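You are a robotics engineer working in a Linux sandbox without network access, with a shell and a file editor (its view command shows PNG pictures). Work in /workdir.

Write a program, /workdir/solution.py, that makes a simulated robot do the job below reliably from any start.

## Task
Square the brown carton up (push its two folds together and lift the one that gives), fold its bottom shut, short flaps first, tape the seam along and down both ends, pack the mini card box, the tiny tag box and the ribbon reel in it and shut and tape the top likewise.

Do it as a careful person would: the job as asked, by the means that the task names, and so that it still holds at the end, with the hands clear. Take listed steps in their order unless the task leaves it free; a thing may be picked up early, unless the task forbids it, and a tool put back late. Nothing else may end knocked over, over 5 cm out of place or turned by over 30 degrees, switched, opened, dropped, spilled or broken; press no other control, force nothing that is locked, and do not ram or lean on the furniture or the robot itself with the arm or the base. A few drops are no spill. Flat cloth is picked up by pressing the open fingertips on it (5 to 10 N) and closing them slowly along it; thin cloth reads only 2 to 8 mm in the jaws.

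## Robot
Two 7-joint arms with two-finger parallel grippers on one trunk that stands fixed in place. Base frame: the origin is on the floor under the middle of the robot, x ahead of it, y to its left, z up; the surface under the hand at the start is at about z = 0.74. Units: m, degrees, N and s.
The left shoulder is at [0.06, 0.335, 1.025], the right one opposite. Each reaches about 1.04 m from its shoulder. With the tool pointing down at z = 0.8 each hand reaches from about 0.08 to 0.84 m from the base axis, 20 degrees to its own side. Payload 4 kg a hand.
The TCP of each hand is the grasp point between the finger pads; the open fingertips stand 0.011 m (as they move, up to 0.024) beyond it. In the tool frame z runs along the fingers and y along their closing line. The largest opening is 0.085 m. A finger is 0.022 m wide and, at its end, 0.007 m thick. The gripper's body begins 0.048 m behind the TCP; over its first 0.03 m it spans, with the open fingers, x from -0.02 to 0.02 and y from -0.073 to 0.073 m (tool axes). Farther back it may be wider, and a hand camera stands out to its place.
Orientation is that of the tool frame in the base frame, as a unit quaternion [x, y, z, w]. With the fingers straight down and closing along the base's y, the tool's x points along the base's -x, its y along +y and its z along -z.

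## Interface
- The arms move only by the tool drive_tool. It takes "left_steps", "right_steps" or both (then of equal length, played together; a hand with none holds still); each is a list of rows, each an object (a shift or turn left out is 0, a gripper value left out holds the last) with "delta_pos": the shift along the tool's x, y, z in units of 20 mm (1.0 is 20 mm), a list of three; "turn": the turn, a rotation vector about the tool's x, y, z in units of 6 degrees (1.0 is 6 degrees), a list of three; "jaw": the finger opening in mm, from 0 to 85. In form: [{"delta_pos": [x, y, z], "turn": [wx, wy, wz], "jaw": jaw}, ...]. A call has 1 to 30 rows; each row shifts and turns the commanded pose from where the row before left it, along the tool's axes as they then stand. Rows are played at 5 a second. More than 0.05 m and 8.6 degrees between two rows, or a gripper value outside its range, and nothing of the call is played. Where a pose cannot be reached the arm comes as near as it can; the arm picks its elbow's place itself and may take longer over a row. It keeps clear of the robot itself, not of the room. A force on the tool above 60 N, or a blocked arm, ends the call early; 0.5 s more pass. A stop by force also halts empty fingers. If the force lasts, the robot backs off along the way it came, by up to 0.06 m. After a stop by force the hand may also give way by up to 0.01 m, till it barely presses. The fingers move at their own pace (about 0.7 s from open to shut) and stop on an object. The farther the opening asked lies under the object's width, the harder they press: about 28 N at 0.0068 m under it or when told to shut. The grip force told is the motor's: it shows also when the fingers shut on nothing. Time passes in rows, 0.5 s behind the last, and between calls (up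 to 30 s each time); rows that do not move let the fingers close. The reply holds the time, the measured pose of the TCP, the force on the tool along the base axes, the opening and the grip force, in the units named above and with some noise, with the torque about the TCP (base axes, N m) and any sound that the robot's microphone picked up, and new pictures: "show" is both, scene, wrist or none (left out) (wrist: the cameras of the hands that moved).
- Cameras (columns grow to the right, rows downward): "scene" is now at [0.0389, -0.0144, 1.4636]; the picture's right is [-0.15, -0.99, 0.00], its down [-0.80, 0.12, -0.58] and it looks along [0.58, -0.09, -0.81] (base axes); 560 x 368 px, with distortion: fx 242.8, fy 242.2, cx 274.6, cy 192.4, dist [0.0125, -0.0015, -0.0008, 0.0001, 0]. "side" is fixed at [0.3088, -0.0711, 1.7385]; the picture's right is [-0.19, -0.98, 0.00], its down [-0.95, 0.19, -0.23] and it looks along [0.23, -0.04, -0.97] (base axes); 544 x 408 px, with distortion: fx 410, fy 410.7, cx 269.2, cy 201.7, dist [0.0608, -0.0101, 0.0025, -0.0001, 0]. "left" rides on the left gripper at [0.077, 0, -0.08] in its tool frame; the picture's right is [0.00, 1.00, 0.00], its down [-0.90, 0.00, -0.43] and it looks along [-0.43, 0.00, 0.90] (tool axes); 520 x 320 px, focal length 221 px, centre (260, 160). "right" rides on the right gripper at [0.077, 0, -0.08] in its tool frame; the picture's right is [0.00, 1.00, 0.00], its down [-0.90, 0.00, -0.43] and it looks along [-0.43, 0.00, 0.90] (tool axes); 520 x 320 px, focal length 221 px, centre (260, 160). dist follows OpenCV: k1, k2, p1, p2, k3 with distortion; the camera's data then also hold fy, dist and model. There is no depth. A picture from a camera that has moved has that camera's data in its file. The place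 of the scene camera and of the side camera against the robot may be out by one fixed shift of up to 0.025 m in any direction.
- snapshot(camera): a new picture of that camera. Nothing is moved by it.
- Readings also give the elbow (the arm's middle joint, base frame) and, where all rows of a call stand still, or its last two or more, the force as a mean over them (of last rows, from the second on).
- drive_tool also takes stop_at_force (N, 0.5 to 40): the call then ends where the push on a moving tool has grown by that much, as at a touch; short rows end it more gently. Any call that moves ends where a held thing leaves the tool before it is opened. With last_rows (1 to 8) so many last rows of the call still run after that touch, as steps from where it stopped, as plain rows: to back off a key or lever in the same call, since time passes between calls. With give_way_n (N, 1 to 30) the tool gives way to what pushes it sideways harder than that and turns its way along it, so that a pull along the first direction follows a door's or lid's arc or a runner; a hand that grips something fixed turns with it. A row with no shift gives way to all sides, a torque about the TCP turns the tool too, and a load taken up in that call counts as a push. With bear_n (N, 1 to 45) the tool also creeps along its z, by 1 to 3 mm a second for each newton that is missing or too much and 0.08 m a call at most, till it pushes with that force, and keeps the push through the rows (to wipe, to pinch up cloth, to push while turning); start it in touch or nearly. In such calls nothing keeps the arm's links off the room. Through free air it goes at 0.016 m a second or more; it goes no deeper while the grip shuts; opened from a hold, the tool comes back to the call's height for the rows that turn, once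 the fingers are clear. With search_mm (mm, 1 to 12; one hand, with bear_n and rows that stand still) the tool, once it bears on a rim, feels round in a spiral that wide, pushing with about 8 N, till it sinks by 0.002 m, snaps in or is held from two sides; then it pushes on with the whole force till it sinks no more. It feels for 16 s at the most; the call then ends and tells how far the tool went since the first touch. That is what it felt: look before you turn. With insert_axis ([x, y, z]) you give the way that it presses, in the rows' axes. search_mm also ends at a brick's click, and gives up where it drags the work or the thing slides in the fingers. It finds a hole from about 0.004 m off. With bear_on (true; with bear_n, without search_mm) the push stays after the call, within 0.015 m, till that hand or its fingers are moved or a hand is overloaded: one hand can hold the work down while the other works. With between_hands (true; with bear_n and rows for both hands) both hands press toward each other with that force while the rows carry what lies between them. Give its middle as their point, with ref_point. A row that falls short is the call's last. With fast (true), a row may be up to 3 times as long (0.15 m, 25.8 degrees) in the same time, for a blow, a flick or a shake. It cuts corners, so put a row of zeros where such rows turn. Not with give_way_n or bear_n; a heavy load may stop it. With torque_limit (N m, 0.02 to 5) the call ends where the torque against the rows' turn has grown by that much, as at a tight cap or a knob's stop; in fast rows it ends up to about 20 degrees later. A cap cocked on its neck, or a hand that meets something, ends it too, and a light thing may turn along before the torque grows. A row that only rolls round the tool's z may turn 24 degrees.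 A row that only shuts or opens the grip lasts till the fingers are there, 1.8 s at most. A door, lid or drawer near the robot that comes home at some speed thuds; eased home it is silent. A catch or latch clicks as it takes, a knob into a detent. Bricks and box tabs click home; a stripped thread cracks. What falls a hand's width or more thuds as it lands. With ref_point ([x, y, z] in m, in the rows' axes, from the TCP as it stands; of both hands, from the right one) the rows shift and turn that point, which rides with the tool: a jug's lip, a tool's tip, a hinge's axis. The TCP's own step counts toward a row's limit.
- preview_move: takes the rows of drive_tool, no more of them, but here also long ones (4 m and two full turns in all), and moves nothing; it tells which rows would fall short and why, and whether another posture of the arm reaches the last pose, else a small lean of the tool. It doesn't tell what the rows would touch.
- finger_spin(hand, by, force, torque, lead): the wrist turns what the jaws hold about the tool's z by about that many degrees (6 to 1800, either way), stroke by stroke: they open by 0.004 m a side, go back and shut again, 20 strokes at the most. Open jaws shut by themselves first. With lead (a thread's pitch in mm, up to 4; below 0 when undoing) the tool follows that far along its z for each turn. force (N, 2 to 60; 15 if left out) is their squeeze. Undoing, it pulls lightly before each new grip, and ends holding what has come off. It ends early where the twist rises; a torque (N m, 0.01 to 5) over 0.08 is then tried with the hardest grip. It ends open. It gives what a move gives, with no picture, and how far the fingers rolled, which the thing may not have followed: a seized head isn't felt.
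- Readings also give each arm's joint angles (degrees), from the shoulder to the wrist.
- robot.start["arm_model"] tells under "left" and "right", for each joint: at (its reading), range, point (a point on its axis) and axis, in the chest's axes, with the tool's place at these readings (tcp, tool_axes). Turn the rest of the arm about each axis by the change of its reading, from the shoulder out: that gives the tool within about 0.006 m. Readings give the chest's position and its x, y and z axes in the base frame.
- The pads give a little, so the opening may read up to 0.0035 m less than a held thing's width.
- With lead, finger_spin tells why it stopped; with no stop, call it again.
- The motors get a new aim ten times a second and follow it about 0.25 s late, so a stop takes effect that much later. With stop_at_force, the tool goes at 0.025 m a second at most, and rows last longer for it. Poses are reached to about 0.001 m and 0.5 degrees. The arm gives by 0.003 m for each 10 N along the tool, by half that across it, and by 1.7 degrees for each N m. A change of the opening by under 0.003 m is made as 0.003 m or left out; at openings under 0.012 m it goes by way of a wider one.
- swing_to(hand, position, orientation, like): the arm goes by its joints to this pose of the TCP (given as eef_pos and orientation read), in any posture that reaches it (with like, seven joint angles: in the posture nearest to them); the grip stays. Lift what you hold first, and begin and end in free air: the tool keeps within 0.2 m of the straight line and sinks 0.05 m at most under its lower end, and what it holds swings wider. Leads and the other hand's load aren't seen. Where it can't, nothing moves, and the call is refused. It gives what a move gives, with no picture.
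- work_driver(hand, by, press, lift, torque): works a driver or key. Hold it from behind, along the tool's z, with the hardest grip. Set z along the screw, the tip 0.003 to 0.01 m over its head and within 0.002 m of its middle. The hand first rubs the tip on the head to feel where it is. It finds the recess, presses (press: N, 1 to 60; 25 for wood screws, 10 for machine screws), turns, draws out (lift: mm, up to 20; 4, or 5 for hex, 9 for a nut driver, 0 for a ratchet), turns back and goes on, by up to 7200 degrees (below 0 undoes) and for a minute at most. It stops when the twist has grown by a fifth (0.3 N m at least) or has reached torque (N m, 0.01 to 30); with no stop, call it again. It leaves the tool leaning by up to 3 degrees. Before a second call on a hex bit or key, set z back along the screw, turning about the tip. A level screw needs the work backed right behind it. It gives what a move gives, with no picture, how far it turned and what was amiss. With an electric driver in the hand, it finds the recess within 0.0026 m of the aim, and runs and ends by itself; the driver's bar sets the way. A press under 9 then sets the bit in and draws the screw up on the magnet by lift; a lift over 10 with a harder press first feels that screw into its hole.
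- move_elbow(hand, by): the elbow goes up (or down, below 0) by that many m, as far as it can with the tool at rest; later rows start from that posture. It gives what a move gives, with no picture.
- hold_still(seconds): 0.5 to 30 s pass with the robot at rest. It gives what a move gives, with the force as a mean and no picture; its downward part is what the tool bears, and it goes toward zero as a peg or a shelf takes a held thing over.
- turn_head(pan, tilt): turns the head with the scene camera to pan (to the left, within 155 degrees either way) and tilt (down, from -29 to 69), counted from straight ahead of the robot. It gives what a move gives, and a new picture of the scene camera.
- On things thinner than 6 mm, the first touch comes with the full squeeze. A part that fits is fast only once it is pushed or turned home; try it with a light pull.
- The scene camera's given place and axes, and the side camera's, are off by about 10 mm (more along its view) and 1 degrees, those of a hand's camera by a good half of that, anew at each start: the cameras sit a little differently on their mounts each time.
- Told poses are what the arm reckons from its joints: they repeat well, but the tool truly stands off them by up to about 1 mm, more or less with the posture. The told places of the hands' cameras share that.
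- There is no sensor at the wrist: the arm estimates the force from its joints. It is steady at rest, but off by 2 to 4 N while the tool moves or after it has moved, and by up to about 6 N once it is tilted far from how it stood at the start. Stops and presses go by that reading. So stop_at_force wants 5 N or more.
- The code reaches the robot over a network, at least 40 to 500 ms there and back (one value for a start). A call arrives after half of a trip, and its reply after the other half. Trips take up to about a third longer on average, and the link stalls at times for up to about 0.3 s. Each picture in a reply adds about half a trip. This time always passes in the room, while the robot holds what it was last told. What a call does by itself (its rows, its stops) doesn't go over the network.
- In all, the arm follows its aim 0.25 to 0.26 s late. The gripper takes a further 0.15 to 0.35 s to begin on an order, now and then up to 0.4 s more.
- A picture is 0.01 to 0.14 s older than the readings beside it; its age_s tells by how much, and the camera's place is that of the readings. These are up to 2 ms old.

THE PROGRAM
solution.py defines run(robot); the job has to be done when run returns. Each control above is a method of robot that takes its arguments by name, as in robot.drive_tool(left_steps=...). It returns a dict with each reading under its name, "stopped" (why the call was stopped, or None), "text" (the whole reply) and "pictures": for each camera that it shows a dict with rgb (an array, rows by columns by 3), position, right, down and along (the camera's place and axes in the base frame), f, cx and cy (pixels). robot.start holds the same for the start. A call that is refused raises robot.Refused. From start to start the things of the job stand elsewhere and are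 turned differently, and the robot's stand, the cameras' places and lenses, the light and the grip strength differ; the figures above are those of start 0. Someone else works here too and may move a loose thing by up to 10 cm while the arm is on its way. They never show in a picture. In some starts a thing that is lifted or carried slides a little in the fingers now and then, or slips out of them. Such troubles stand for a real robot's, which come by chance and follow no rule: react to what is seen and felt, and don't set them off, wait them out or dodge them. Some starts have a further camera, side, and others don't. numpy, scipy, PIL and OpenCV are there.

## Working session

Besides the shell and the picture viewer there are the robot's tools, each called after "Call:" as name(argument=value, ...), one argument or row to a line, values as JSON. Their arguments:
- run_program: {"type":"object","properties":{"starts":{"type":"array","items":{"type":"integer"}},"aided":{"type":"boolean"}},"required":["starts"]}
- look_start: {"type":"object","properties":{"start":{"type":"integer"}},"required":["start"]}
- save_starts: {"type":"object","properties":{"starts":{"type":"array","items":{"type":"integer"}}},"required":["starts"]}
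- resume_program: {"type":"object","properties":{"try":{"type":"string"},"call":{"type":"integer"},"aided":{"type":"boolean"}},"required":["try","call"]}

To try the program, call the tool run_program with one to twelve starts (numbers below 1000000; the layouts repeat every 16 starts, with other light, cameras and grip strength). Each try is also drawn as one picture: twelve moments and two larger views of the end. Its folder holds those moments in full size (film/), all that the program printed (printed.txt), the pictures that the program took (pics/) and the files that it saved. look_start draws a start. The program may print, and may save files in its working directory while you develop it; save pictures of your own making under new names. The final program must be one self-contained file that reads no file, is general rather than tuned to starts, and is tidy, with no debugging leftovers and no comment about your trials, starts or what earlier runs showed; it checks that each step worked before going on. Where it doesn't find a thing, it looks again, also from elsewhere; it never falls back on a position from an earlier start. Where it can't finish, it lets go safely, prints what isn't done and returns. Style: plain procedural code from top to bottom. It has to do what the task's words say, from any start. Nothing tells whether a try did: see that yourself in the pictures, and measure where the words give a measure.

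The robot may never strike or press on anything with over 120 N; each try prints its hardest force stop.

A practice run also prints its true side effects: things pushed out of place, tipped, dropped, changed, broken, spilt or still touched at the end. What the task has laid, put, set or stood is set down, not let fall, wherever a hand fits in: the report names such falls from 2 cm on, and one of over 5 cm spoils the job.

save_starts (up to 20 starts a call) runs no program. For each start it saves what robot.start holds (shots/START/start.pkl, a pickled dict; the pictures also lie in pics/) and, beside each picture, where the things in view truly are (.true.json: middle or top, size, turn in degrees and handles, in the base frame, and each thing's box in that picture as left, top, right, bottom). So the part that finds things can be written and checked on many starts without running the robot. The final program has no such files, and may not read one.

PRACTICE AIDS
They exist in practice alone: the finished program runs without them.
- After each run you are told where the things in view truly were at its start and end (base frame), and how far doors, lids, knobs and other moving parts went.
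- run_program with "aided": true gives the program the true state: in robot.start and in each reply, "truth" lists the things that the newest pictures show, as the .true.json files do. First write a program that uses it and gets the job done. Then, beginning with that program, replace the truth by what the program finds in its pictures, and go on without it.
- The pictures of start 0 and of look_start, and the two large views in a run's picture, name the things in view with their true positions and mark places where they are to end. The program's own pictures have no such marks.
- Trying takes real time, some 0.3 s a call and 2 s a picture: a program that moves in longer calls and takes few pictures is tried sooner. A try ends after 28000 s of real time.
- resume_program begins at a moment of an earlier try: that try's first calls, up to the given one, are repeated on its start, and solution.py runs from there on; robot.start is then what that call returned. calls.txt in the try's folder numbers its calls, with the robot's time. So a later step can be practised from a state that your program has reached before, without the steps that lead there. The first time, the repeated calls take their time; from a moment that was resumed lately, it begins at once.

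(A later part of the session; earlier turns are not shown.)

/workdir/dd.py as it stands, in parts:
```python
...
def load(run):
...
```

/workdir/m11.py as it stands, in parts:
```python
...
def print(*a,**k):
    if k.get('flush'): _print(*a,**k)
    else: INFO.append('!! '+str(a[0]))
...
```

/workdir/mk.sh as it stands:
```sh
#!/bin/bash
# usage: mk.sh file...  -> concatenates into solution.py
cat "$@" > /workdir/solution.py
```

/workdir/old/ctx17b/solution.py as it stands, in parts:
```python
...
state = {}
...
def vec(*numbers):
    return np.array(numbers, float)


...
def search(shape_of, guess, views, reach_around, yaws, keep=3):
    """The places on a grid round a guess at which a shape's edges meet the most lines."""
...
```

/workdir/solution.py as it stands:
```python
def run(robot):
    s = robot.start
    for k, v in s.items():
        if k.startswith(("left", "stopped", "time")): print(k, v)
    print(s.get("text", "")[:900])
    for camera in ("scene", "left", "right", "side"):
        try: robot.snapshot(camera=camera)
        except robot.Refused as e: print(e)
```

```bash
cd /workdir && cp old/ctx17b/solution.py solution.py && ls runs/065_start518/pics runs/065_start518/film && python3 - <<'E'
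import cv2,numpy as np,glob
fs=sorted(glob.glob('runs/065_start518/pics/*.png'))
fs=[f for f in fs if '/000_' not in f]
ims=[]
for f in fs:
    im=cv2.imread(f); h,w=im.shape[:2]
    if 'scene' in f: im=im[20:240,130:430]
    if 'side' in f: im=im[0:260,110:430]
    im=cv2.resize(im,(800,560),interpolation=cv2.INTER_CUBIC); cv2.putText(im,f.split('/')[-1],(4,16),0,.55,(0,0,255),2); ims.append(im)
while len(ims)<4: ims.append(ims[0]*0)
cv2.imwrite('tmp/w2.png',np.vstack([np.hstack(ims[i:i+2]) for i in (0,2)]))
E
sed -n '/^def hand_balls/,/^def cramping/p' p3_job.py p2a.py p2b.py p1_move.py; sed -n '/^def table_room/,/^def /p' p3_job.py p2a.py p2b.py; sed -n '/^def go(/,/^def fell_short/p;/^def raised/,/^def reach/p' p1_move.py
```

```text
runs/065_start518/film:
00_0s.png
01_35s.png
02_75s.png
03_128s.png
04_175s.png
05_240s.png
06_336s.png
07_424s.png
08_547s.png
09_770s.png
10_957s.png
11_1072s.png

runs/065_start518/pics:
376_scene.json
376_scene.png
377_left.json
377_left.png
378_right.json
378_right.png
379_side.json
379_side.png
def hand_balls(position, axes, opening=30):
    balls = own_balls(round(opening))
    return np.c_[position + balls[:, :3] @ axes.T, balls[:, 3]]


def robot_balls():
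    balls = []
    for hand in HANDS:
        joints = forward(hand, reading(hand, "joint angles"))[2]
        balls += [*hand_balls(*measured(hand), gap(hand)), *balls_along([(joints[1], joints[3], 0.06), (joints[3], joints[5], 0.056)])]
    return [(ball[:3], ball[3]) for ball in balls]


def line_maps(rgb):
    """For each of DIRECTIONS normals: how clearly a step or a thin line runs through each pixel (0 to 1), and how
    much better than by chance an edge laid there meets the crest of one."""
    shades = np.log(rgb.astype(np.float32) + 12) @ np.float32([[0.33, 1.2, 0.5], [0.33, -1.2, 0.5], [0.33, 0, -1.0]])
    y, x = np.mgrid[-8:9, -8:9]
    energies, peaks = [], []
    for angle in np.arange(DIRECTIONS) * 180 / DIRECTIONS:
        across, along = (x * cos(angle) + y * sin(angle)) / 1.1, (y * cos(angle) - x * sin(angle)) / 3.0
        bell = np.exp(-(across ** 2 + along ** 2) / 2)
        bell /= bell.sum()
        ridge = bell * (across ** 2 - (bell * across ** 2).sum())
        step, line = (cv2.filter2D(shades, -1, kernel) for kernel in (bell * across, 0.75 * ridge))
        energies.append(np.sqrt((step ** 2 + line ** 2).sum(axis=2)))
        peaks.append(energies[-1] >= cv2.dilate(energies[-1], np.uint8((abs(across) < 2.1) & (abs(along) < 0.19))))
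    energies = np.array(energies)
    lines = energies / (energies + 0.02 + 2 * np.median(energies))
    crests = [cv2.GaussianBlur(cv2.dilate(crest, np.ones((3, 3))), (0, 0), 1)
              for crest in lines * peaks * (energies > 0.75 * energies.max(axis=0))]
    return lines, np.array([crest - cv2.GaussianBlur(crest, (0, 0), 8) for crest in crests])


def camera_pose(view, mounts=None):
    """Where a camera truly is: the error of its mount is a shift and a turn about the fingers' place in its view."""
    mount = {**state["mounts"], **(mounts or {})}[view["camera"]]
    pivot, axes = vec(0, 0.038, 0.098), view["axes"] @ Rotation.from_rotvec(mount[3:]).as_matrix()
    return view["position"] + view["axes"] @ (mount[:3] + pivot) - axes @ pivot, axes


def project(view, points, mounts=None):
    position, axes = camera_pose(view, mounts)
    local = (points - position) @ axes
    return local[..., :2] / np.maximum(local[..., 2:], 0.005) * view["lens"].diagonal()[:2] + view["lens"][:2, 2]


def pixel_index(view, pixels):
    """Rows and columns of the nearest pixels; those outside the picture fall on its border."""
    height, width = view["open"].shape
    return (pixels[..., 1] + 0.5).clip(0, height - 1).astype(int), (pixels[..., 0] + 0.5).clip(0, width - 1).astype(int)


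# ---------------------------------------------------------------- shapes
# A shape is a list of convex prisms, each an array of its two end faces' corners.

def prism(outline, thickness):
    return np.array([outline, outline + thickness])


def block(low, high):
    outline = np.array([(low[0], low[1], 0), (high[0], low[1], 0), (high[0], high[1], 0), (low[0], high[1], 0)])
    return prism(outline + low[2] * UP, (high[2] - low[2]) * UP)


def drum(centre, radius, low, high):
    return prism(at_height(centre, low) + radius * np.array([heading(angle) for angle in range(0, 360, 15)]), (high - low) * UP)


def placed(shape, position, axes):
    return [part @ axes.T + position for part in shape]


def rim_height(box):
    return TABLE + HEIGHT + (FLAP + 0.0005 if box["stand"] == "inverted" else 0.0025)


def box_frame(box):
    """The middle of the upper rim, the way along the seam toward the robot, and the way to the robot's right."""
    return at_height(box["centre"], rim_height(box)), heading(box["yaw"]), heading(box["yaw"] + 90)


def carton_pose(box):
    """The middle of the walls, and axes with z toward the flaps that are being worked on."""
    if box["stand"] == "lying":
        return (at_height(box["centre"], TABLE + CARD + WIDTH / 2 * sin(box["angle"])), yawed(box["yaw"]) @ about((1, 0, 0), 90))
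    return at_height(box["centre"], rim_height(box) - HEIGHT / 2), yawed(box["yaw"])


def carton_shape(box):
    """The four walls, and the upper and lower flaps; these come in the order near, far, left, right."""
    long, short = vec(LENGTH, 0, 0), WIDTH * heading(box["angle"])
    lower = 90 if box["stand"] == "upright" else 0
    shape = []
    for middle, side, sunk, folded in zip((long / 2, -long / 2, -short / 2, short / 2), (short, -short, long, -long),
                                          (CARD, CARD, 0, 0), box.get("flaps", (0, 0, 0, 0))):
        outward, top = np.cross(unit(side), UP), (HEIGHT / 2 - sunk) * UP
        shape.append(prism(middle + np.array([-side / 2 - top, side / 2 - top, side / 2 + top, top - side / 2]), CARD * outward))
        half = side / 2 - SLOT * unit(side)
        for up, angle in ((UP, folded), (-UP, lower)):
            tip = FLAP * (up * cos(angle) - outward * sin(angle))
            shape.append(prism(middle + top * up[2] + np.array([-half, half, half + tip, tip - half]),
                               CARD * (outward * cos(angle) + up * sin(angle))))
    return placed(shape, *carton_pose(box))


@functools.cache
def own_shape(name):
    """In its own axes: the gun (roll, hub, knob, handle, side plate), the reel (flanges, label), or a box and its lid."""
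    if name == GUN:
        plate = [(-0.039, -0.032), (0.141, -0.053), (0.146, -0.048), (0.067, 0.022), (-0.039, 0.022)]
        return [drum(GUN_ROLL, 0.054, -0.024, 0.025), drum(GUN_ROLL, 0.037, -0.0243, 0.0253),
                drum(GUN_ROLL, 0.0136, 0.025, 0.029), block((-0.152, -0.027, -0.015), (-0.023, -0.006, 0.015)),
                prism(np.array([at_height(corner, -0.029) for corner in plate]), 0.0024 * UP)]
    x, y, z = vec(*ITEMS[name]) / 2
    if name == REEL:
        return [drum((0, 0), radius, top - 0.001, top) for radius, top in ((x, 0.001 - z), (x, z), (0.02, z + 0.0003))]
    return [block((-x, -y, low), (x, y, high)) for low, high in ((-z, z - 0.012), (z - 0.012, z))]


def thing_pose(thing):
    """The middle and the axes of a thing that rests on the table."""
    roll, pitch = thing["rest"]
    axes = yawed(thing["yaw"]) @ pitched(pitch) @ about((1, 0, 0), roll)
    return at_height(thing["centre"], TABLE - (corners_of(own_shape(thing["name"])) @ axes[2]).min()), axes


def thing_shape(thing):
    return placed(own_shape(thing["name"]), *thing_pose(thing))


def lies_flat(thing):
    return not np.any(thing["rest"])


def faces_of(part):
    """The outward normals of a prism's sides and of its two ends, and a point of each."""
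    sides = np.cross(np.roll(part[0], -1, axis=0) - part[0], part[1, 0] - part[0, 0])
    end = np.cross(part[0, 1] - part[0, 0], part[0, 2] - part[0, 1])
    normals, points = np.vstack([sides, end, end]), np.vstack([part[0], part[:, 0]])
    outward = np.sign(((points - part.mean(axis=(0, 1))) * normals).sum(axis=1))
    return normals * (outward / np.linalg.norm(normals, axis=1))[:, None], points


def in_sight(shape, points, eye):
    """Which of the points no prism hides from the eye."""
    seen = np.ones(len(points), bool)
    for part in shape:
        normals, on_face = faces_of(part)
        height = ((eye - on_face) * normals).sum(axis=1) + 0.0003
        descent = (eye - points) @ normals.T
        crossing = height / np.where(descent == 0, 1e-9, descent)
        seen &= np.where(descent > 0, crossing, 0).max(axis=1) >= np.where(descent > 0, 1, crossing).min(axis=1).clip(max=1)
    return seen


def visible_edges(shape, view, spacing=5):
    """Points on the edges that a view shows, some pixels apart: each edge's two corners and the share between them.

    Of a sheet of card only the outline counts.
    """
    eye, ends, first = camera_pose(view)[0], [], 0
    for part in shape:
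        count = part.shape[1]
        normals, on_face = faces_of(part)
        facing = ((eye - on_face) * normals).sum(axis=1) > 0
        thick = np.linalg.norm(part[1, 0] - part[0, 0]) > 1.1 * CARD
        for i in range(count):
            following = (i + 1) % count
            edges = ((i, following, count), (count + i, count + following, count + 1), (following, count + following, following))
            ends += [(first + a, first + b) for a, b, face in edges
                     if facing[i] != facing[face] or (thick and facing[i] and normals[i] @ normals[face] < 0.9)]
        first += 2 * count
    corners, ends = corners_of(shape), np.array(ends)
    lengths = np.linalg.norm(np.diff(project(view, corners)[ends], axis=1)[:, 0], axis=1).clip(max=600)
    marks = np.arange(spacing / 2, lengths.sum(), spacing)
    edge = np.searchsorted(lengths.cumsum(), marks)
    ends, shares = ends[edge], 1 - (lengths.cumsum()[edge] - marks) / lengths[edge]
    seen = in_sight(shape, on_edges(corners, ends, shares), eye)
    return ends[seen], shares[seen]


def corners_of(shape):
    return np.vstack([part.reshape(-1, 3) for part in shape])


def on_edges(corners, ends, shares):
    return corners[..., ends[:, 0], :] * (1 - shares[:, None]) + corners[..., ends[:, 1], :] * shares[:, None]


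def edge_pixels(view, corners, ends, shares, mounts=None):
    """Where points on edges lie in a picture, the edges' normals there, and the line maps that go with these."""
    pixels = project(view, on_edges(corners, ends, shares), mounts)
    run = project(view, on_edges(corners, ends, shares + 0.02), mounts) - pixels
    angle = np.arctan2(run[..., 0], -run[..., 1])
    return pixels, np.stack([np.cos(angle), np.sin(angle)], -1), np.round(angle / np.pi * DIRECTIONS).astype(int) % DIRECTIONS


# ---------------------------------------------------------------- fitting shapes to pictures

def evidence(shape, views, mounts=None):
    """The sum of line strengths along a shape's visible edges, and at how many points they were taken."""
    total, count = 0.0, 0
    for view in views:
        pixels, _, directions = edge_pixels(view, corners_of(shape), *visible_edges(shape, view), mounts)
        index = pixel_index(view, pixels)
        total, count = total + view["crests"][(directions, *index)].sum(), count + view["open"][index].sum()
    return total, count


def search(shape_of, guess, views, reach_around, yaws, keep=3):
    """The places on a grid round a guess at which a shape's edges meet the most lines."""
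    steps = np.arange(-round(reach_around / 0.004), round(reach_around / 0.004) + 1) * 0.004
    shifts = np.array([(x, y, 0) for x in steps for y in steps])
    scores = np.zeros((len(yaws), len(shifts)))
    for score, yaw in zip(scores, yaws):
        shape = shape_of({**guess, "yaw": yaw})
        for view in views:
            ends, shares = visible_edges(shape, view)
            stride = 1 + len(ends) // 130
            ends, shares = ends[::stride], shares[::stride]
            directions = edge_pixels(view, corners_of(shape), ends, shares)[2]
            pixels = project(view, on_edges(corners_of(shape), ends, shares) + shifts[:, None])
            score += stride * view["crests"][(directions, *pixel_index(view, pixels))].sum(axis=1)
    found = []
    for _ in range(keep):
        turn, place = np.unravel_index(scores.argmax(), scores.shape)
        found.append({**guess, "centre": guess["centre"] + shifts[place], "yaw": yaws[turn]})
        scores[np.ix_(np.abs(wrapped(np.array(yaws) - yaws[turn])) < 8, np.abs(shifts - shifts[place]).max(axis=1) < 0.014)] = -9
    return found


def nearest_lines(view, pixels, normals, directions, spread):
    """How far along the normals the best line near each pixel lies, and how much it counts."""
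    offsets = np.arange(-2 * spread - 1, 2 * spread + 1.1, 0.5)
    height, width = view["open"].shape
    probes = (pixels[:, None] + offsets[:, None] * normals[:, None]).clip(0, (width - 1, height - 1)).astype(np.float32)
    strength = cv2.remap(view["lines"].reshape(-1, width), probes[..., 0],
                         probes[..., 1] + np.float32(height * directions[:, None]), cv2.INTER_LINEAR)
    before, here, after = strength[:, :-2], strength[:, 1:-1], strength[:, 2:]
    peaks = here ** 2 * (here > before) * (here >= after) * np.exp(-(offsets[1:-1] / spread) ** 2 / 2)
    best = (np.arange(len(pixels)), peaks.argmax(axis=1))
    fraction = (before - after)[best] / np.minimum((before - 2 * here + after)[best], -1e-6) / 2
    return offsets[1:-1][best[1]] + 0.5 * fraction.clip(-1, 1), peaks[best] * view["open"][pixel_index(view, pixels)]


def fit(shape_of, guess, leeway, views, spreads=(4, 3, 2, 1.5, 1.5)):
    """Draws a shape's edges onto the lines of the views, by the entries that leeway names and within about that much.

    An entry named after a camera is the error of its mount.
    """
    sizes = [np.size(guess[name]) for name in leeway]
    scales = np.hstack([np.resize(leeway[name], size) for name, size in zip(leeway, sizes)])

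    def changed(change):
        parts = np.split(change * scales, np.cumsum(sizes)[:-1])
        return {**guess, **{name: guess[name] + part.reshape(np.shape(guess[name])) for name, part in zip(leeway, parts)}}

    change, nudges = np.zeros(len(scales)), 0.01 * np.eye(len(scales))
    for spread in spreads:
        thing, others = changed(change), [changed(change + nudge) for nudge in nudges]
        shape, other_corners = shape_of(thing), [corners_of(shape_of(other)) for other in others]
        matrix, pull = np.eye(len(scales)), -change
        for view in views:
            edges = visible_edges(shape, view)
            if len(edges[0]) == 0:
                continue
            pixels, normals, directions = edge_pixels(view, corners_of(shape), *edges, thing)
            offsets, weights = nearest_lines(view, pixels, normals, directions, spread)
            slopes = np.array([((project(view, on_edges(corners, *edges), other) - pixels) * normals).sum(axis=1)
                               for corners, other in zip(other_corners, others)]) / 0.01
            matrix += (slopes * weights) @ slopes.T
            pull += 1.3 * (slopes * weights) @ offsets
        change += np.linalg.solve(matrix, pull)
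    return changed(change)


def support(shape, views):
    """How well the views bear a shape out: about 0.3 where it stands, half that or less elsewhere."""
    total, count = evidence(shape, views)
    return total / (count + 30)


def best_of(shape_of, things, views):
    """The thing whose edges the views bear out best; an edge where they show none counts against it."""
    return max(things, key=lambda thing: np.dot(evidence(shape_of(thing), views), (1, -0.1)))


# ---------------------------------------------------------------- colours
< truncated lines 314-882 >
...urns = Rotation.from_rotvec(arm["axes"] * np.radians(joints - arm["at"])[:, None]).as_matrix()
    rotation, offset, points, axes = np.eye(3), np.zeros(3), [], []
    for axis, point, turn in zip(arm["axes"], arm["points"], turns):
        points.append(rotation @ point + offset)
        axes.append(rotation @ axis)
        offset = offset + rotation @ (point - turn @ point)
        rotation = rotation @ turn
    return rotation @ arm["tcp"] + offset, rotation @ arm["tool"], np.array(points), np.array(axes)


def inverse(hand, pose, joints, easing=0):
    """The joint angles nearest to the given ones that reach a pose, or None.

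    The first rounds, so many as easing tells, also draw the joints from their limits and set the elbow.
    """
    arm = state["arms"][hand]
    middle, half = (arm["low"] + arm["high"]) / 2, (arm["high"] - arm["low"]) / 2
    for count in range(easing + 10):
        tcp, tool, points, axes = forward(hand, joints)
        error = np.r_[pose[0] - tcp, 0.3 * Rotation.from_matrix(pose[1] @ tool.T).as_rotvec()]
        jacobian = np.vstack([np.cross(axes, tcp - points).T, 0.3 * axes.T])
        solver = jacobian.T @ np.linalg.inv(jacobian @ jacobian.T + 1e-4 * np.eye(6))
        change = solver @ error
        if count < easing:
            comfort = -30 * ((joints - middle) / half) ** 7 / half
            comfort[2] -= 0.01 * (joints[2] - ELBOW[hand])
            change += (np.eye(7) - solver @ jacobian) @ comfort
        elif np.linalg.norm(error) < 5e-4:
            break
        change *= 0.4 / max(0.4, np.abs(change).max())
        joints = np.clip(joints + np.degrees(change), arm["low"], arm["high"])
    return joints if np.linalg.norm(error) < 0.002 else None


def follow(hand, joints, way):
    """The least leeway of any joint along a way (-1: it can't be followed) and the last posture.

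    A joint that has to whirl round, as near a straight wrist, counts as having little.
    """
    arm, margin = state["arms"][hand], 90
    for pose in in_steps(way, 0.04, 10):
        before, joints = joints, inverse(hand, pose, joints)
        if joints is None or joints[1] > LOWEST_ELBOW:
            return -1, None
        margin = min(margin, (joints - arm["low"]).min(), (arm["high"] - joints).min(), 300 / (1 + np.abs(joints - before).max()))
    return margin, joints


def merit(hand, joints, approach, way):
    """How well a posture suits an approach and the way behind it; below 0 it doesn't do."""
    margin, joints = follow(hand, joints, approach)
    if margin >= 0:
        margin = min(margin, follow(hand, joints, way)[0])
    if margin < 8:
        return margin
    return min(margin, 16) + 8 * (joints[5] > 0) + np.clip(12 - 0.4 * abs(joints[2] - ELBOW[hand]), 0, 8)


def postures(hand, pose):
    """The distinct elbow-up postures that reach a pose."""
    found = []
    for wrist, roll in itertools.product(((10, 70), (-90, 60), (90, 60), (100, -60), (-100, -60)), (-110, 0, 110)):
        joints = inverse(hand, pose, vec(0 if hand == "left" else -20, 45, ELBOW[hand], 90, *wrist, roll), 24)
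        if (joints is not None and joints[1] > -25 and abs(joints[2] - ELBOW[hand]) < 60
                and all(np.abs(joints - other).max() > 40 for other in found)):
            found.append(joints)
    return found


# ---------------------------------------------------------------- moving

def note(reply):
    state["readings"].update(reply)
    state["sounds"] += "".join(line for line in reply["text"].splitlines() if line.startswith("heard"))
    return reply


def reading(hand, name):
    return np.array(state["readings"][f"{hand}_{name}"], float)


def measured(hand):
    return reading(hand, "eef_pos"), Rotation.from_quat(reading(hand, "orientation")).as_matrix()


def aimed(hand):
    return state["aim"][hand]


def gap(hand):
    return 1000 * float(reading(hand, "finger_gap"))


def check_loads():
    for hand, (name, width) in list(state["loads"].items()):
        if gap(hand) < width - 2:
            del state["loads"][hand]
            raise Trouble(f"the {name} has slipped out of the fingers")


def wait(seconds):
    while seconds > 0:
        note(state["robot"].hold_still(seconds=max(0.5, min(30, seconds))))
        seconds -= 30
    check_loads()


def heard(sound):
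    return sound in state["sounds"]


def row(a, b):
    step = {"delta_pos": (a[1].T @ (b[0] - a[0]) / 0.02).tolist(),
            "turn": (np.degrees(Rotation.from_matrix(a[1].T @ b[1]).as_rotvec()) / 6).tolist()}
    if len(b) > 2:
        step["jaw"] = float(b[2])
    return step


def go(ways, step=0.04, turn=8.0, feel=None, loosely=False):
    """Plays each hand's way, pose for pose together.

    With feel (N) it ends at a touch, and loosely it ends where an arm falls short; it then returns True.
    """
    options, state["sounds"] = {"stop_at_force": feel} if feel else {}, ""
    while all(ways.values()):
        legs = {hand: list(zip([aimed(hand)] + way, way)) for hand, way in ways.items()}
        counts = np.max([[rows_needed(a, b, step, turn) for a, b in leg] for leg in legs.values()], axis=0)
        ways = {hand: [between(a, b, (i + 1) / n) for (a, b), n in zip(leg, counts) for i in range(n)]
                for hand, leg in legs.items()}
        played = min(30, int(counts.sum()))
        rows = {f"{hand}_steps": [row(a, b) for a, b in zip([aimed(hand)] + way, way[:played])]
                for hand, way in ways.items()}
        idle = {hand: (aimed(hand), measured(hand)) for hand in HANDS if hand not in ways}
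        stopped = note(state["robot"].drive_tool(**rows, **options))["stopped"] or ""
        short = [hand for hand, way in ways.items() if fell_short(hand, way[played - 1])]
        state["aim"].update({hand: measured(hand) if stopped or short else way[played - 1][:2] for hand, way in ways.items()})
        state["aim"].update({hand: stood for hand, (_, stood) in idle.items() if stopped})
        check_loads()
        if "left the tool" in stopped:  # Nothing has, but the stop has also ended the other hand's push.
            ways.update({hand: [aim] * int(counts.sum()) for hand, (aim, _) in idle.items()})
            played = int(stopped.split("row ")[1].split()[0].strip(":,")) - 1
        elif (stopped and feel) or (short and loosely and not stopped):
            return True
        elif stopped or short:
            raise Trouble(stopped or f"the {short[0]} arm fell short")
        ways = {hand: way[played:] for hand, way in ways.items()}
    return False


def fell_short(hand, pose):
    position, axes = measured(hand)
    return np.linalg.norm(position - pose[0]) > 0.025 or angle_between(axes, pose[1]) > 7


def move(hand, *way, **options):
    return go({hand: list(way)}, **options)


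def move_both(pose_of, stations, **options):
    """Moves both hands through pose_of(hand, *station) for each station."""
    return go({hand: [pose_of(hand, *station) for station in stations] for hand in HANDS}, **options)


def set_jaws(hand, opening):
    move(hand, (*aimed(hand), opening))


def settle(hand):
    """In free air: makes up for what the hand stands off its aim, as it does after a stop."""
    goal, (position, axes) = aimed(hand), measured(hand)
    if np.linalg.norm(position - goal[0]) > 0.0015 or angle_between(axes, goal[1]) > 0.7:
        state["aim"][hand] = position, axes
        move(hand, goal)


def wrench(hand):
    return np.r_[reading(hand, "force"), reading(hand, "ft_torque")]


def push_at(hand, point, normal, unloaded):
    """How hard the hand, or what it holds, bears on a face at a point."""
    noise = np.repeat((1.2, 0.12), 3)
    pattern = np.r_[normal, np.cross(point - measured(hand)[0], normal)] / noise
    return pattern @ ((wrench(hand) - unloaded) / noise) / (pattern @ pattern)


def raised(hand, pose, height=SWING_HEIGHT):
    """A pose above all that stands on the table, drawn toward the shoulder where the reach asks for it."""
    position = at_height(pose[0], max(pose[0][2], height))
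    wrist = position - 0.31 * pose[1][:, 2] - shoulder(hand)
    span = np.hypot(*wrist[:2])
    room = np.sqrt(max(0.645 ** 2 - wrist[2] ** 2, 0.06))
    return (position + at_height(wrist, 0) * (np.clip(span, 0.24, room) / span - 1), *pose[1:])


def direct_way(hand, pose, height):
    return [raised(hand, aimed(hand), height), raised(hand, pose, height), pose]


def best_posture(hand, way, height=SWING_HEIGHT):
    """The merit of the posture that suits a way best, and that posture (None: the arm goes on as it stands)."""
    joints, arrive = reading(hand, "joint angles"), raised(hand, way[0])
    direct = merit(hand, joints, [aimed(hand), *direct_way(hand, way[0], height)], way)
    options = [(direct + 3 * (direct >= 0), direct, None)]
    if direct < 28:
        for posture in postures(hand, arrive):
            worth = merit(hand, posture, [arrive, way[0]], way)
            options.append((worth - 0.002 * np.abs(posture - joints).sum() * (worth > 2), worth, posture))
    return max(options, key=lambda option: option[0])[1:]


def reach(hand, way, height=SWING_HEIGHT):
    """Brings the hand from above to the way's first pose, in a posture from which it can follow the rest."""
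    worth, posture = best_posture(hand, way, height)
    if worth < 0:
        raise Trouble(f"the {hand} arm can't reach its work")
    if posture is None:
        move(hand, *direct_way(hand, way[0], height))
    else:
        if aimed(hand)[0][2] < SWING_HEIGHT - 0.01:
            move(hand, raised(hand, aimed(hand)), loosely=True)
        swing(hand, raised(hand, way[0]), posture)
        move(hand, way[0])
    settle(hand)


def first_in_reach(hand, options):
    """Of some options (cost, way, ...), the cheapest whose way the arm can follow, or None."""
    return next((option for option in sorted(options, key=lambda option: option[0]) if best_posture(hand, option[1])[0] > 4), None)


def swing(hand, pose, posture):
    """Changes the arm's posture on the way to a pose; the wrist is flipped in stages that keep the hand high."""
    joints = reading(hand, "joint angles")
    flips = abs(posture[4] - joints[4]) > 90
    stages = [joints + (posture - joints) * share for share in (0.33, 0.67) if flips]
    for stage in stages:
        while forward(hand, stage)[0][2] < SWING_HEIGHT - 0.02:
            stage[1] -= 2
    for like, goal in zip(stages + [posture], [forward(hand, stage) for stage in stages] + [pose]):
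        reply = note(state["robot"].swing_to(hand=hand, position=goal[0].tolist(), like=like.tolist(),
                                             orientation=Rotation.from_matrix(goal[1]).as_quat().tolist()))
        state["aim"][hand] = measured(hand) if reply["stopped"] else goal[:2]
        check_loads()
        if reply["stopped"]:
            raise Trouble(reply["stopped"])


def park(hand):
    """Takes the hand to its own side, out of the scene camera's view of the table."""
    if hand == "left":
        reach(hand, [(vec(0.36, 0.30, SWING_HEIGHT), yawed(135) @ DOWN)])
    else:
        reach(hand, [(vec(0.36, -0.60, SWING_HEIGHT), yawed(180) @ DOWN)])


def viewpoint(hand, target, distance, turn=0):
    """A pose that points at a target from above; the camera faces away from the shoulder, then turns."""
    outward = at_height(target - shoulder(hand), 0)
    lean = np.clip(130 * (np.linalg.norm(outward) - 0.40), -15, 32)
    axes = hand_axes(yawed(turn) @ unit(outward), -unit(outward), lean)
    return target - distance * axes[:, 2], axes, 85
def table_room(point):
    cell = np.round((point - GRID[0, 0])[:2] / CELL).astype(int).clip(0, np.subtract(GRID.shape[:2], 1))
    return state["room"][tuple(cell)]


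def patches(name, fallen):
def go(ways, step=0.04, turn=8.0, feel=None, loosely=False):
    """Plays each hand's way, pose for pose together.

    With feel (N) it ends at a touch, and loosely it ends where an arm falls short; it then returns True.
    """
    options, state["sounds"] = {"stop_at_force": feel} if feel else {}, ""
    while all(ways.values()):
        legs = {hand: list(zip([aimed(hand)] + way, way)) for hand, way in ways.items()}
        counts = np.max([[rows_needed(a, b, step, turn) for a, b in leg] for leg in legs.values()], axis=0)
        ways = {hand: [between(a, b, (i + 1) / n) for (a, b), n in zip(leg, counts) for i in range(n)]
                for hand, leg in legs.items()}
        played = min(30, int(counts.sum()))
        rows = {f"{hand}_steps": [row(a, b) for a, b in zip([aimed(hand)] + way, way[:played])]
                for hand, way in ways.items()}
        idle = {hand: (aimed(hand), measured(hand)) for hand in HANDS if hand not in ways}
        stopped = note(state["robot"].drive_tool(**rows, **options))["stopped"] or ""
        short = [hand for hand, way in ways.items() if fell_short(hand, way[played - 1])]
        state["aim"].update({hand: measured(hand) if stopped or short else way[played - 1][:2] for hand, way in ways.items()})
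        state["aim"].update({hand: stood for hand, (_, stood) in idle.items() if stopped})
        check_loads()
        if "left the tool" in stopped:  # Nothing has, but the stop has also ended the other hand's push.
            ways.update({hand: [aim] * int(counts.sum()) for hand, (aim, _) in idle.items()})
            played = int(stopped.split("row ")[1].split()[0].strip(":,")) - 1
        elif (stopped and feel) or (short and loosely and not stopped):
            return True
        elif stopped or short:
            raise Trouble(stopped or f"the {short[0]} arm fell short")
        ways = {hand: way[played:] for hand, way in ways.items()}
    return False


def fell_short(hand, pose):
def raised(hand, pose, height=SWING_HEIGHT):
    """A pose above all that stands on the table, drawn toward the shoulder where the reach asks for it."""
    position = at_height(pose[0], max(pose[0][2], height))
    wrist = position - 0.31 * pose[1][:, 2] - shoulder(hand)
    span = np.hypot(*wrist[:2])
    room = np.sqrt(max(0.645 ** 2 - wrist[2] ** 2, 0.06))
    return (position + at_height(wrist, 0) * (np.clip(span, 0.24, room) / span - 1), *pose[1:])


def direct_way(hand, pose, height):
    return [raised(hand, aimed(hand), height), raised(hand, pose, height), pose]


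def best_posture(hand, way, height=SWING_HEIGHT):
    """The merit of the posture that suits a way best, and that posture (None: the arm goes on as it stands)."""
    joints, arrive = reading(hand, "joint angles"), raised(hand, way[0])
    direct = merit(hand, joints, [aimed(hand), *direct_way(hand, way[0], height)], way)
    options = [(direct + 3 * (direct >= 0), direct, None)]
    if direct < 28:
        for posture in postures(hand, arrive):
            worth = merit(hand, posture, [arrive, way[0]], way)
            options.append((worth - 0.002 * np.abs(posture - joints).sum() * (worth > 2), worth, posture))
    return max(options, key=lambda option: option[0])[1:]


def reach(hand, way, height=SWING_HEIGHT):
```

View /workdir/tmp/w2.png

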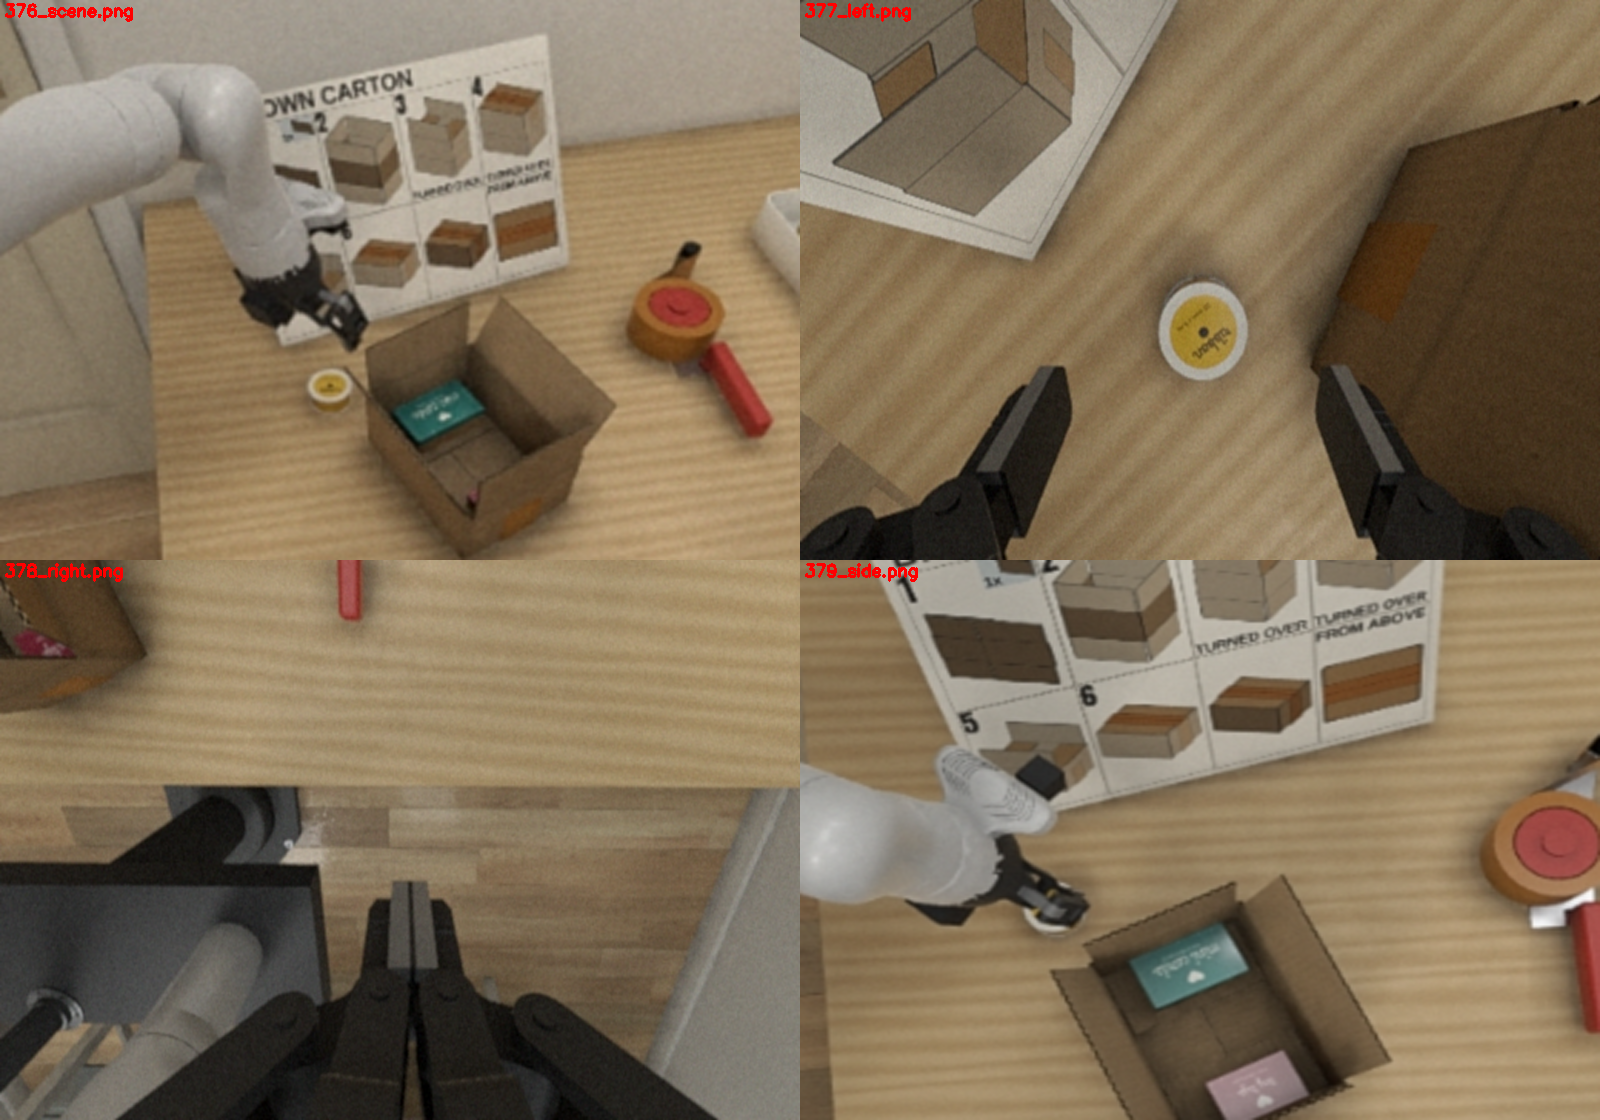

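```bash
cd /workdir; cat rs.py; sed -n 1,50p runs/063_start503/calls.txt | tr '\n' ';'; echo; cat runs/063_start503/printed.txt; ls runs/063_start503/pics | grep png | head -40 | tr '\n' ' '; echo; python3 - <<'E'
import re
s=open('solution.py').read()
for n in ('load_arms','survey','find_things','find_box'):
    m=re.search(r'^def %s\(.*?(?=^def |^# ---)'%n,s,re.S|re.M); print(m.group(0))
E
ls shots | head -30 | tr '\n' ' '
```

```text
#!/usr/bin/env python3
"""rs.py RUN STATE_N codefile|code : builds solution.py that goes on from a saved state"""
import sys, os, base64, zlib
run, n, code = sys.argv[1:4]
if os.path.exists(code): code = open(code).read()
blob = base64.b64encode(zlib.compress(open(f'runs/{run}/state_{n}.pkl', 'rb').read())).decode()
src = ''.join(open(f).read() for f in ('p1_move.py', 'p2a.py', 'p2b.py', 'p3_job.py', 'devlog.py'))
src += f'''

import base64, zlib
BLOB = {blob!r}
def peek(tag=''):
    snapshot('scene'); PICS.clear(); t = true_box(state['box'])
    print('>> peek', tag, '#%d' % state['calls'], t['centre'][:2].round(3), 'y%.1f a%.1f z%.3f r%.0f' % (t['yaw'], t['angle'], t['z'], t['roll']), true_flaps(), 'L', reading('left', 'force').round(1), 'R', reading('right', 'force').round(1))
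def _run(robot):
    state.clear(); state.update(pickle.loads(zlib.decompress(base64.b64decode(BLOB))))
    state.update(robot=robot, readings=dict(robot.start)); state.setdefault('handled', state.get('lifted', set()))
    note(robot.hold_still(seconds=0.5))
    state['aim'] = {{hand: measured(hand) for hand in HANDS}}
    exec({code!r}, globals())
'''
open('solution.py', 'w').write(src)
1 4.9 s drive_tool;2 6.6 s drive_tool;3 13.8 s swing_to;4 14.9 s drive_tool;5 16.4 s turn_head;6 23.5 s swing_to;7 25.0 s drive_tool;8 25.4 s snapshot;9 32.6 s drive_tool;10 33.0 s snapshot;11 40.2 s drive_tool;12 40.6 s snapshot;13 44.0 s drive_tool;14 53.1 s swing_to;15 54.2 s drive_tool;16 58.4 s drive_tool;17 58.8 s snapshot;18 62.5 s drive_tool;19 68.8 s swing_to;20 70.2 s drive_tool;21 70.6 s snapshot;22 74.0 s drive_tool;23 81.1 s swing_to;24 82.5 s drive_tool;25 82.9 s snapshot;26 85.8 s drive_tool;27 91.0 s swing_to;28 92.1 s drive_tool;29 92.5 s snapshot;30 107.1 s drive_tool;31 112.2 s drive_tool;32 112.6 s snapshot;33 114.1 s snapshot;34 115.8 s snapshot;35 121.8 s drive_tool;36 125.9 s drive_tool;37 130.0 s drive_tool;38 133.9 s drive_tool;39 135.1 s drive_tool;40 141.4 s drive_tool;41 141.8 s snapshot;42 143.6 s snapshot;43 154.0 s drive_tool;44 155.4 s drive_tool;45 161.1 s drive_tool;46 161.5 s snapshot;47 163.1 s snapshot;48 164.7 s snapshot;49 170.5 s drive_tool;50 175.4 s drive_tool;
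square: something lies beside a fold
square: something lies beside a fold
square: something lies beside a fold
square: something lies beside a fold
square: something lies beside a fold
square: something lies beside a fold
square: something lies beside a fold
Given up: square failed 7 times. Not done: square the carton up, shut and tape its bottom, pack the three things, shut and tape its top.
000_left.png 000_right.png 000_scene.png 000_side.png 007_scene.png 011_left.png 014_left.png 017_left.png 024_right.png 029_right.png 035_right.png 040_scene.png 044_scene.png 045_left.png 046_right.png 056_scene.png 057_left.png 062_scene.png 063_left.png 064_right.png 073_scene.png 074_left.png 079_scene.png 080_left.png 081_right.png 089_scene.png 090_left.png 096_scene.png 097_left.png 098_right.png 105_scene.png 106_left.png 111_scene.png 112_left.png 113_right.png 122_scene.png 123_left.png 130_scene.png 131_left.png 132_right.png 
def load_arms(start):
    chest = vec(*start["chest position"])
    state["arms"] = {}
    for hand, arm in start["arm_model"].items():
        limits = np.array(arm["range"], float)
        state["arms"][hand] = {
            "at": vec(*arm["at"]), "low": limits[:, 0], "high": limits[:, 1],
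            "axes": [unit(vec(*axis)) for axis in arm["axis"]], "points": np.array(arm["point"]) + chest,
            "tcp": arm["tcp"] + chest, "tool": Rotation.from_matrix(np.array(arm["tool_axes"]).T).as_matrix()}



def survey(pan, tilt):
    """Maps the table and finds the flat carton, whose edges also tell how the cameras truly sit, and the other things."""
    state["mounts"] = {camera: np.zeros(6) for camera in ("scene", *HANDS)}
    for hand in HANDS:
        park(hand)
    scenes = [prepared("scene", note(state["robot"].turn_head(pan=pan, tilt=tilt))["pictures"]["scene"])]
    state["wood"] = {"scene": wood_tint(scenes)}
    map_table(scenes[0])
    rough = spot(CARTON, scenes, (state["room"] > 0.06) & (GRID[..., 0] < 0.75))
    views, of_fingers = views_round(rough["centre"])
    scenes += look("scene")
    flat = state["box"] = calibrate(rough, scenes, views, of_fingers)
    if min(support(carton_shape(flat), [view]) for view in scenes + views) < 0.12:
        raise Trouble("the flat carton can't be made out")
    state["wood"].update({hand: wood_tint([view for view in views if view["camera"] == hand]) for hand in HANDS})
    map_table(scenes[-1])
    find_things((GUN, *ITEMS), scenes[-1:] + views[1::3])



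def find_things(names, views):
    """Makes out where some things lie: in the views, or else by a closer look."""
    for name in names:
        if not locate_thing(name, views):
            find_thing(name)



def find_box(expected):
    """Looks where the carton is and how it stands: with the scene camera and the left one, then with the right one."""
    for hand, other in (HANDS, HANDS[::-1]):
        if hand in state["loads"]:
            break
        if other not in state["loads"]:
            park(other)
        reach(hand, [box_viewpoint(hand, expected)])
        views = look("scene", hand)
        box = locate_box(expected, views)
        for guesses, enough in ((other_states, 0.23), (other_places, 0.18)):
            if support(carton_shape(box), views) < enough:
                box = best_of(carton_shape, [box] + [locate_box(guess, views) for guess in guesses(expected)], views)
        if support(carton_shape(box), views) > 0.18:
            box["taped"] = box["stand"] != "lying" and min(box["flaps"][2:]) > 45 and shows_tape(box, views[0])
            if box["taped"]:
                box["flaps"] = (90, 90, 90, 90)
            box["contents"] = contents(box, views) if box["stand"] == "upright" else []
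            state["box"] = box
            if box["stand"] == "lying":  # Room for the work is still to be chosen, and the other things may have been moved.
                find_things(list(state["things"]), views)
            return box
    raise Trouble("the carton can't be made out")



0 1 10 11 12 13 14 15 2 200 201 202 203 204 205 206 207 208 209 210 211 212 213 214 215 216 217 218 219 3 
```

Call:
save_starts(
  starts=[503],
)

```text
shots/503: start.pkl, pics/000_scene.true.json, pics/000_right.true.json, pics/000_left.true.json, pics/000_side.true.json
```

```bash
cd /workdir && python3 - <<'E'
import pickle,json,glob
s=pickle.load(open('shots/503/start.pkl','rb'))
t=json.load(open(glob.glob('shots/503/pics/*scene.true.json')[0]))
things=t if isinstance(t,list) else t.get('things',t)
old=[x for x in things if x['name']=='mini card box'][0]; print(old)
model=json.loads(json.dumps(s['arm_model'],default=lambda a:a.tolist()))
src=open('old/ctx17b/solution.py').read()
src+=f'''

_run, _survey, _find_box = run, survey, find_box
def survey(pan, tilt):
    _survey(pan, tilt)
    box = state["things"]["mini card box"]
    print("seen at", box["centre"].round(3), round(box["yaw"]))
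    box["centre"] = vec(*{old['centre'][:2]!r}, box["centre"][2])
    print("remembered as", box["centre"].round(3))
def find_box(expected):
    box = _find_box(expected)
    if box["stand"] == "lying": print("look: carton", box["centre"].round(3), round(box["angle"]), "card box", state["things"]["mini card box"]["centre"].round(3))
    return box
def run(robot):
    robot.start["arm_model"] = {model!r}
    _run(robot)
'''
open('solution.py','w').write(src)
E
python3 -c "import ast;ast.parse(open('/workdir/solution.py').read())"
```

```text
{'name': 'mini card box', 'centre': [0.454, 0.067, 0.756], 'size': [0.09, 0.055, 0.032], 'yaw': 16.0, 'tilt': 0, 'foot_top_z': [0.74, 0.772], 'box': [227, 158, 255, 194]}
```

Call:
resume_program(
  try="063_start503",
  call=42,
  aided=false,
)

```text
start 503: the program ran to its end; ended at 1918 s after 535 calls; force stops 0; side effects: none; picture: runs/067_start503/film.png
truly, at the start (base frame, m): brown carton middle [0.41, -0.111, 0.742], turned -85.0 degrees; mini card box middle [0.454, 0.067, 0.756], turned 16.0 degrees; brown carton inside top [0.371, -0.114, 0.811], turned -85.0 degrees; tiny tag box middle [0.328, 0.102, 0.754], turned 166.0 degrees; ribbon reel middle [0.526, 0.162, 0.753], turned -142.0 degrees; brown carton back top flap middle [0.503, -0.237, 0.75], turned to 0.0 degrees (shut 90.0, open 0.0); brown carton back wall middle [0.423, -0.245, 0.75], turned to 178.0 degrees (shut 90.0, open 0.0); brown carton front top flap middle [0.49, -0.103, 0.742], turned to 0.0 degrees (shut 90.0, open 0.0); brown carton left top flap middle [0.484, -0.076, 0.748], turned to 0.0 degrees (shut 90.0, open 0.0); brown carton left wall middle [0.408, -0.083, 0.748], turned to 2.0 degrees (shut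 90.0, open 0.0); brown carton back bottom flap middle [0.344, -0.252, 0.75], turned to 0.0 degrees (shut 90.0, open 0.0); carton leaflet middle [0.699, -0.041, 0.873], turned -94.0 degrees; brown carton front bottom flap middle [0.331, -0.118, 0.742], turned to 0.0 degrees (shut 90.0, open 0.0); brown carton left bottom flap middle [0.332, -0.09, 0.748], turned to 0.0 degrees (shut 90.0, open 0.0); red tape gun middle [0.411, -0.478, 0.769], turned -19.0 degrees
truly, at the end (base frame, m): brown carton middle [0.412, -0.071, 0.787], turned 36.0 degrees; mini card box middle [0.512, -0.095, 0.763], turned 129.0 degrees; brown carton inside top [0.452, -0.127, 0.748], turned 36.0 degrees; tiny tag box middle [0.404, -0.172, 0.761], turned -51.0 degrees; ribbon reel middle [0.459, -0.134, 0.757], turned -153.0 degrees; red tape gun middle [0.418, -0.479, 0.769], turned -17.0 degrees; yellow t-shirt middle [0.614, -0.717, 0.777], its own corners (two of the hem, then the upper outer ends) [[0.628, -0.765, 0.745], [0.568, -0.748, 0.746], [0.527, -0.719, 0.745], [0.627, -0.682, 0.746]], the middle of its top edge [0.568, -0.735, 0.791], 18% lying open; t-shirt basket middle [0.602, -0.72, 0.772], turned 0.0 degrees
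truly, parts that move: brown carton back top flap turns from 90 (shut) to 0 (open) degrees: 0 at the start, -51 to 90.3 on the way, 90.2 at the end; brown carton back wall turns from 90 (shut) to 0 (open) degrees: 178 at the start, 45 to 178 on the way, 91.6 at the end; brown carton front top flap turns from 90 (shut) to 0 (open) degrees: 0 at the start, -44.5 to 90.4 on the way, 90.4 at the end; brown carton left top flap turns from 90 (shut) to 0 (open) degrees: 0 at the start, 0 to 140.8 on the way, 90 at the end; brown carton left wall turns from 90 (shut) to 0 (open) degrees: 2 at the start, 2 to 135 on the way, 88.4 at the end; brown carton back bottom flap turns from 90 (shut) to 0 (open) degrees: 0 at the start, -2.3 to 90.8 on the way, 90 at the end; brown carton front bottom flap turns from 90 (shut) to 0 (open) degrees: 0 at the start, -1.5 to 90.6 on the way, 90 at the end; brown carton left bottom flap turns from 90 (shut) to 0 (open) degrees: 0 at the start, 0 to 154.4 on the way, 89.7 at the end
seen at [0.413 0.032 0.   ] 16
remembered as [0.454 0.067 0.   ]
square: something lies beside a fold
look: carton [ 0.419 -0.179  0.   ] 2 card box [0.414 0.031 0.   ]
look: carton [ 0.359 -0.207  0.   ] 2 card box [0.414 0.03  0.   ]
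look: carton [ 0.364 -0.256  0.   ] 92 card box [0.414 0.03  0.   ]
```

```bash
cd /workdir && cp old/ctx17b/solution.py solution.py && ./mk.sh p1_move.py p2a.py p2b.py p3_job.py && cmp solution.py old/ctx17b/solution.py && echo "clean build restored" && python3 unused.py; grep -n "open(\|truth\|pickle\|TODO" solution.py | head
```

```text
clean build restored
unused top []
search unused {'score'}
2114 lines; long []
```

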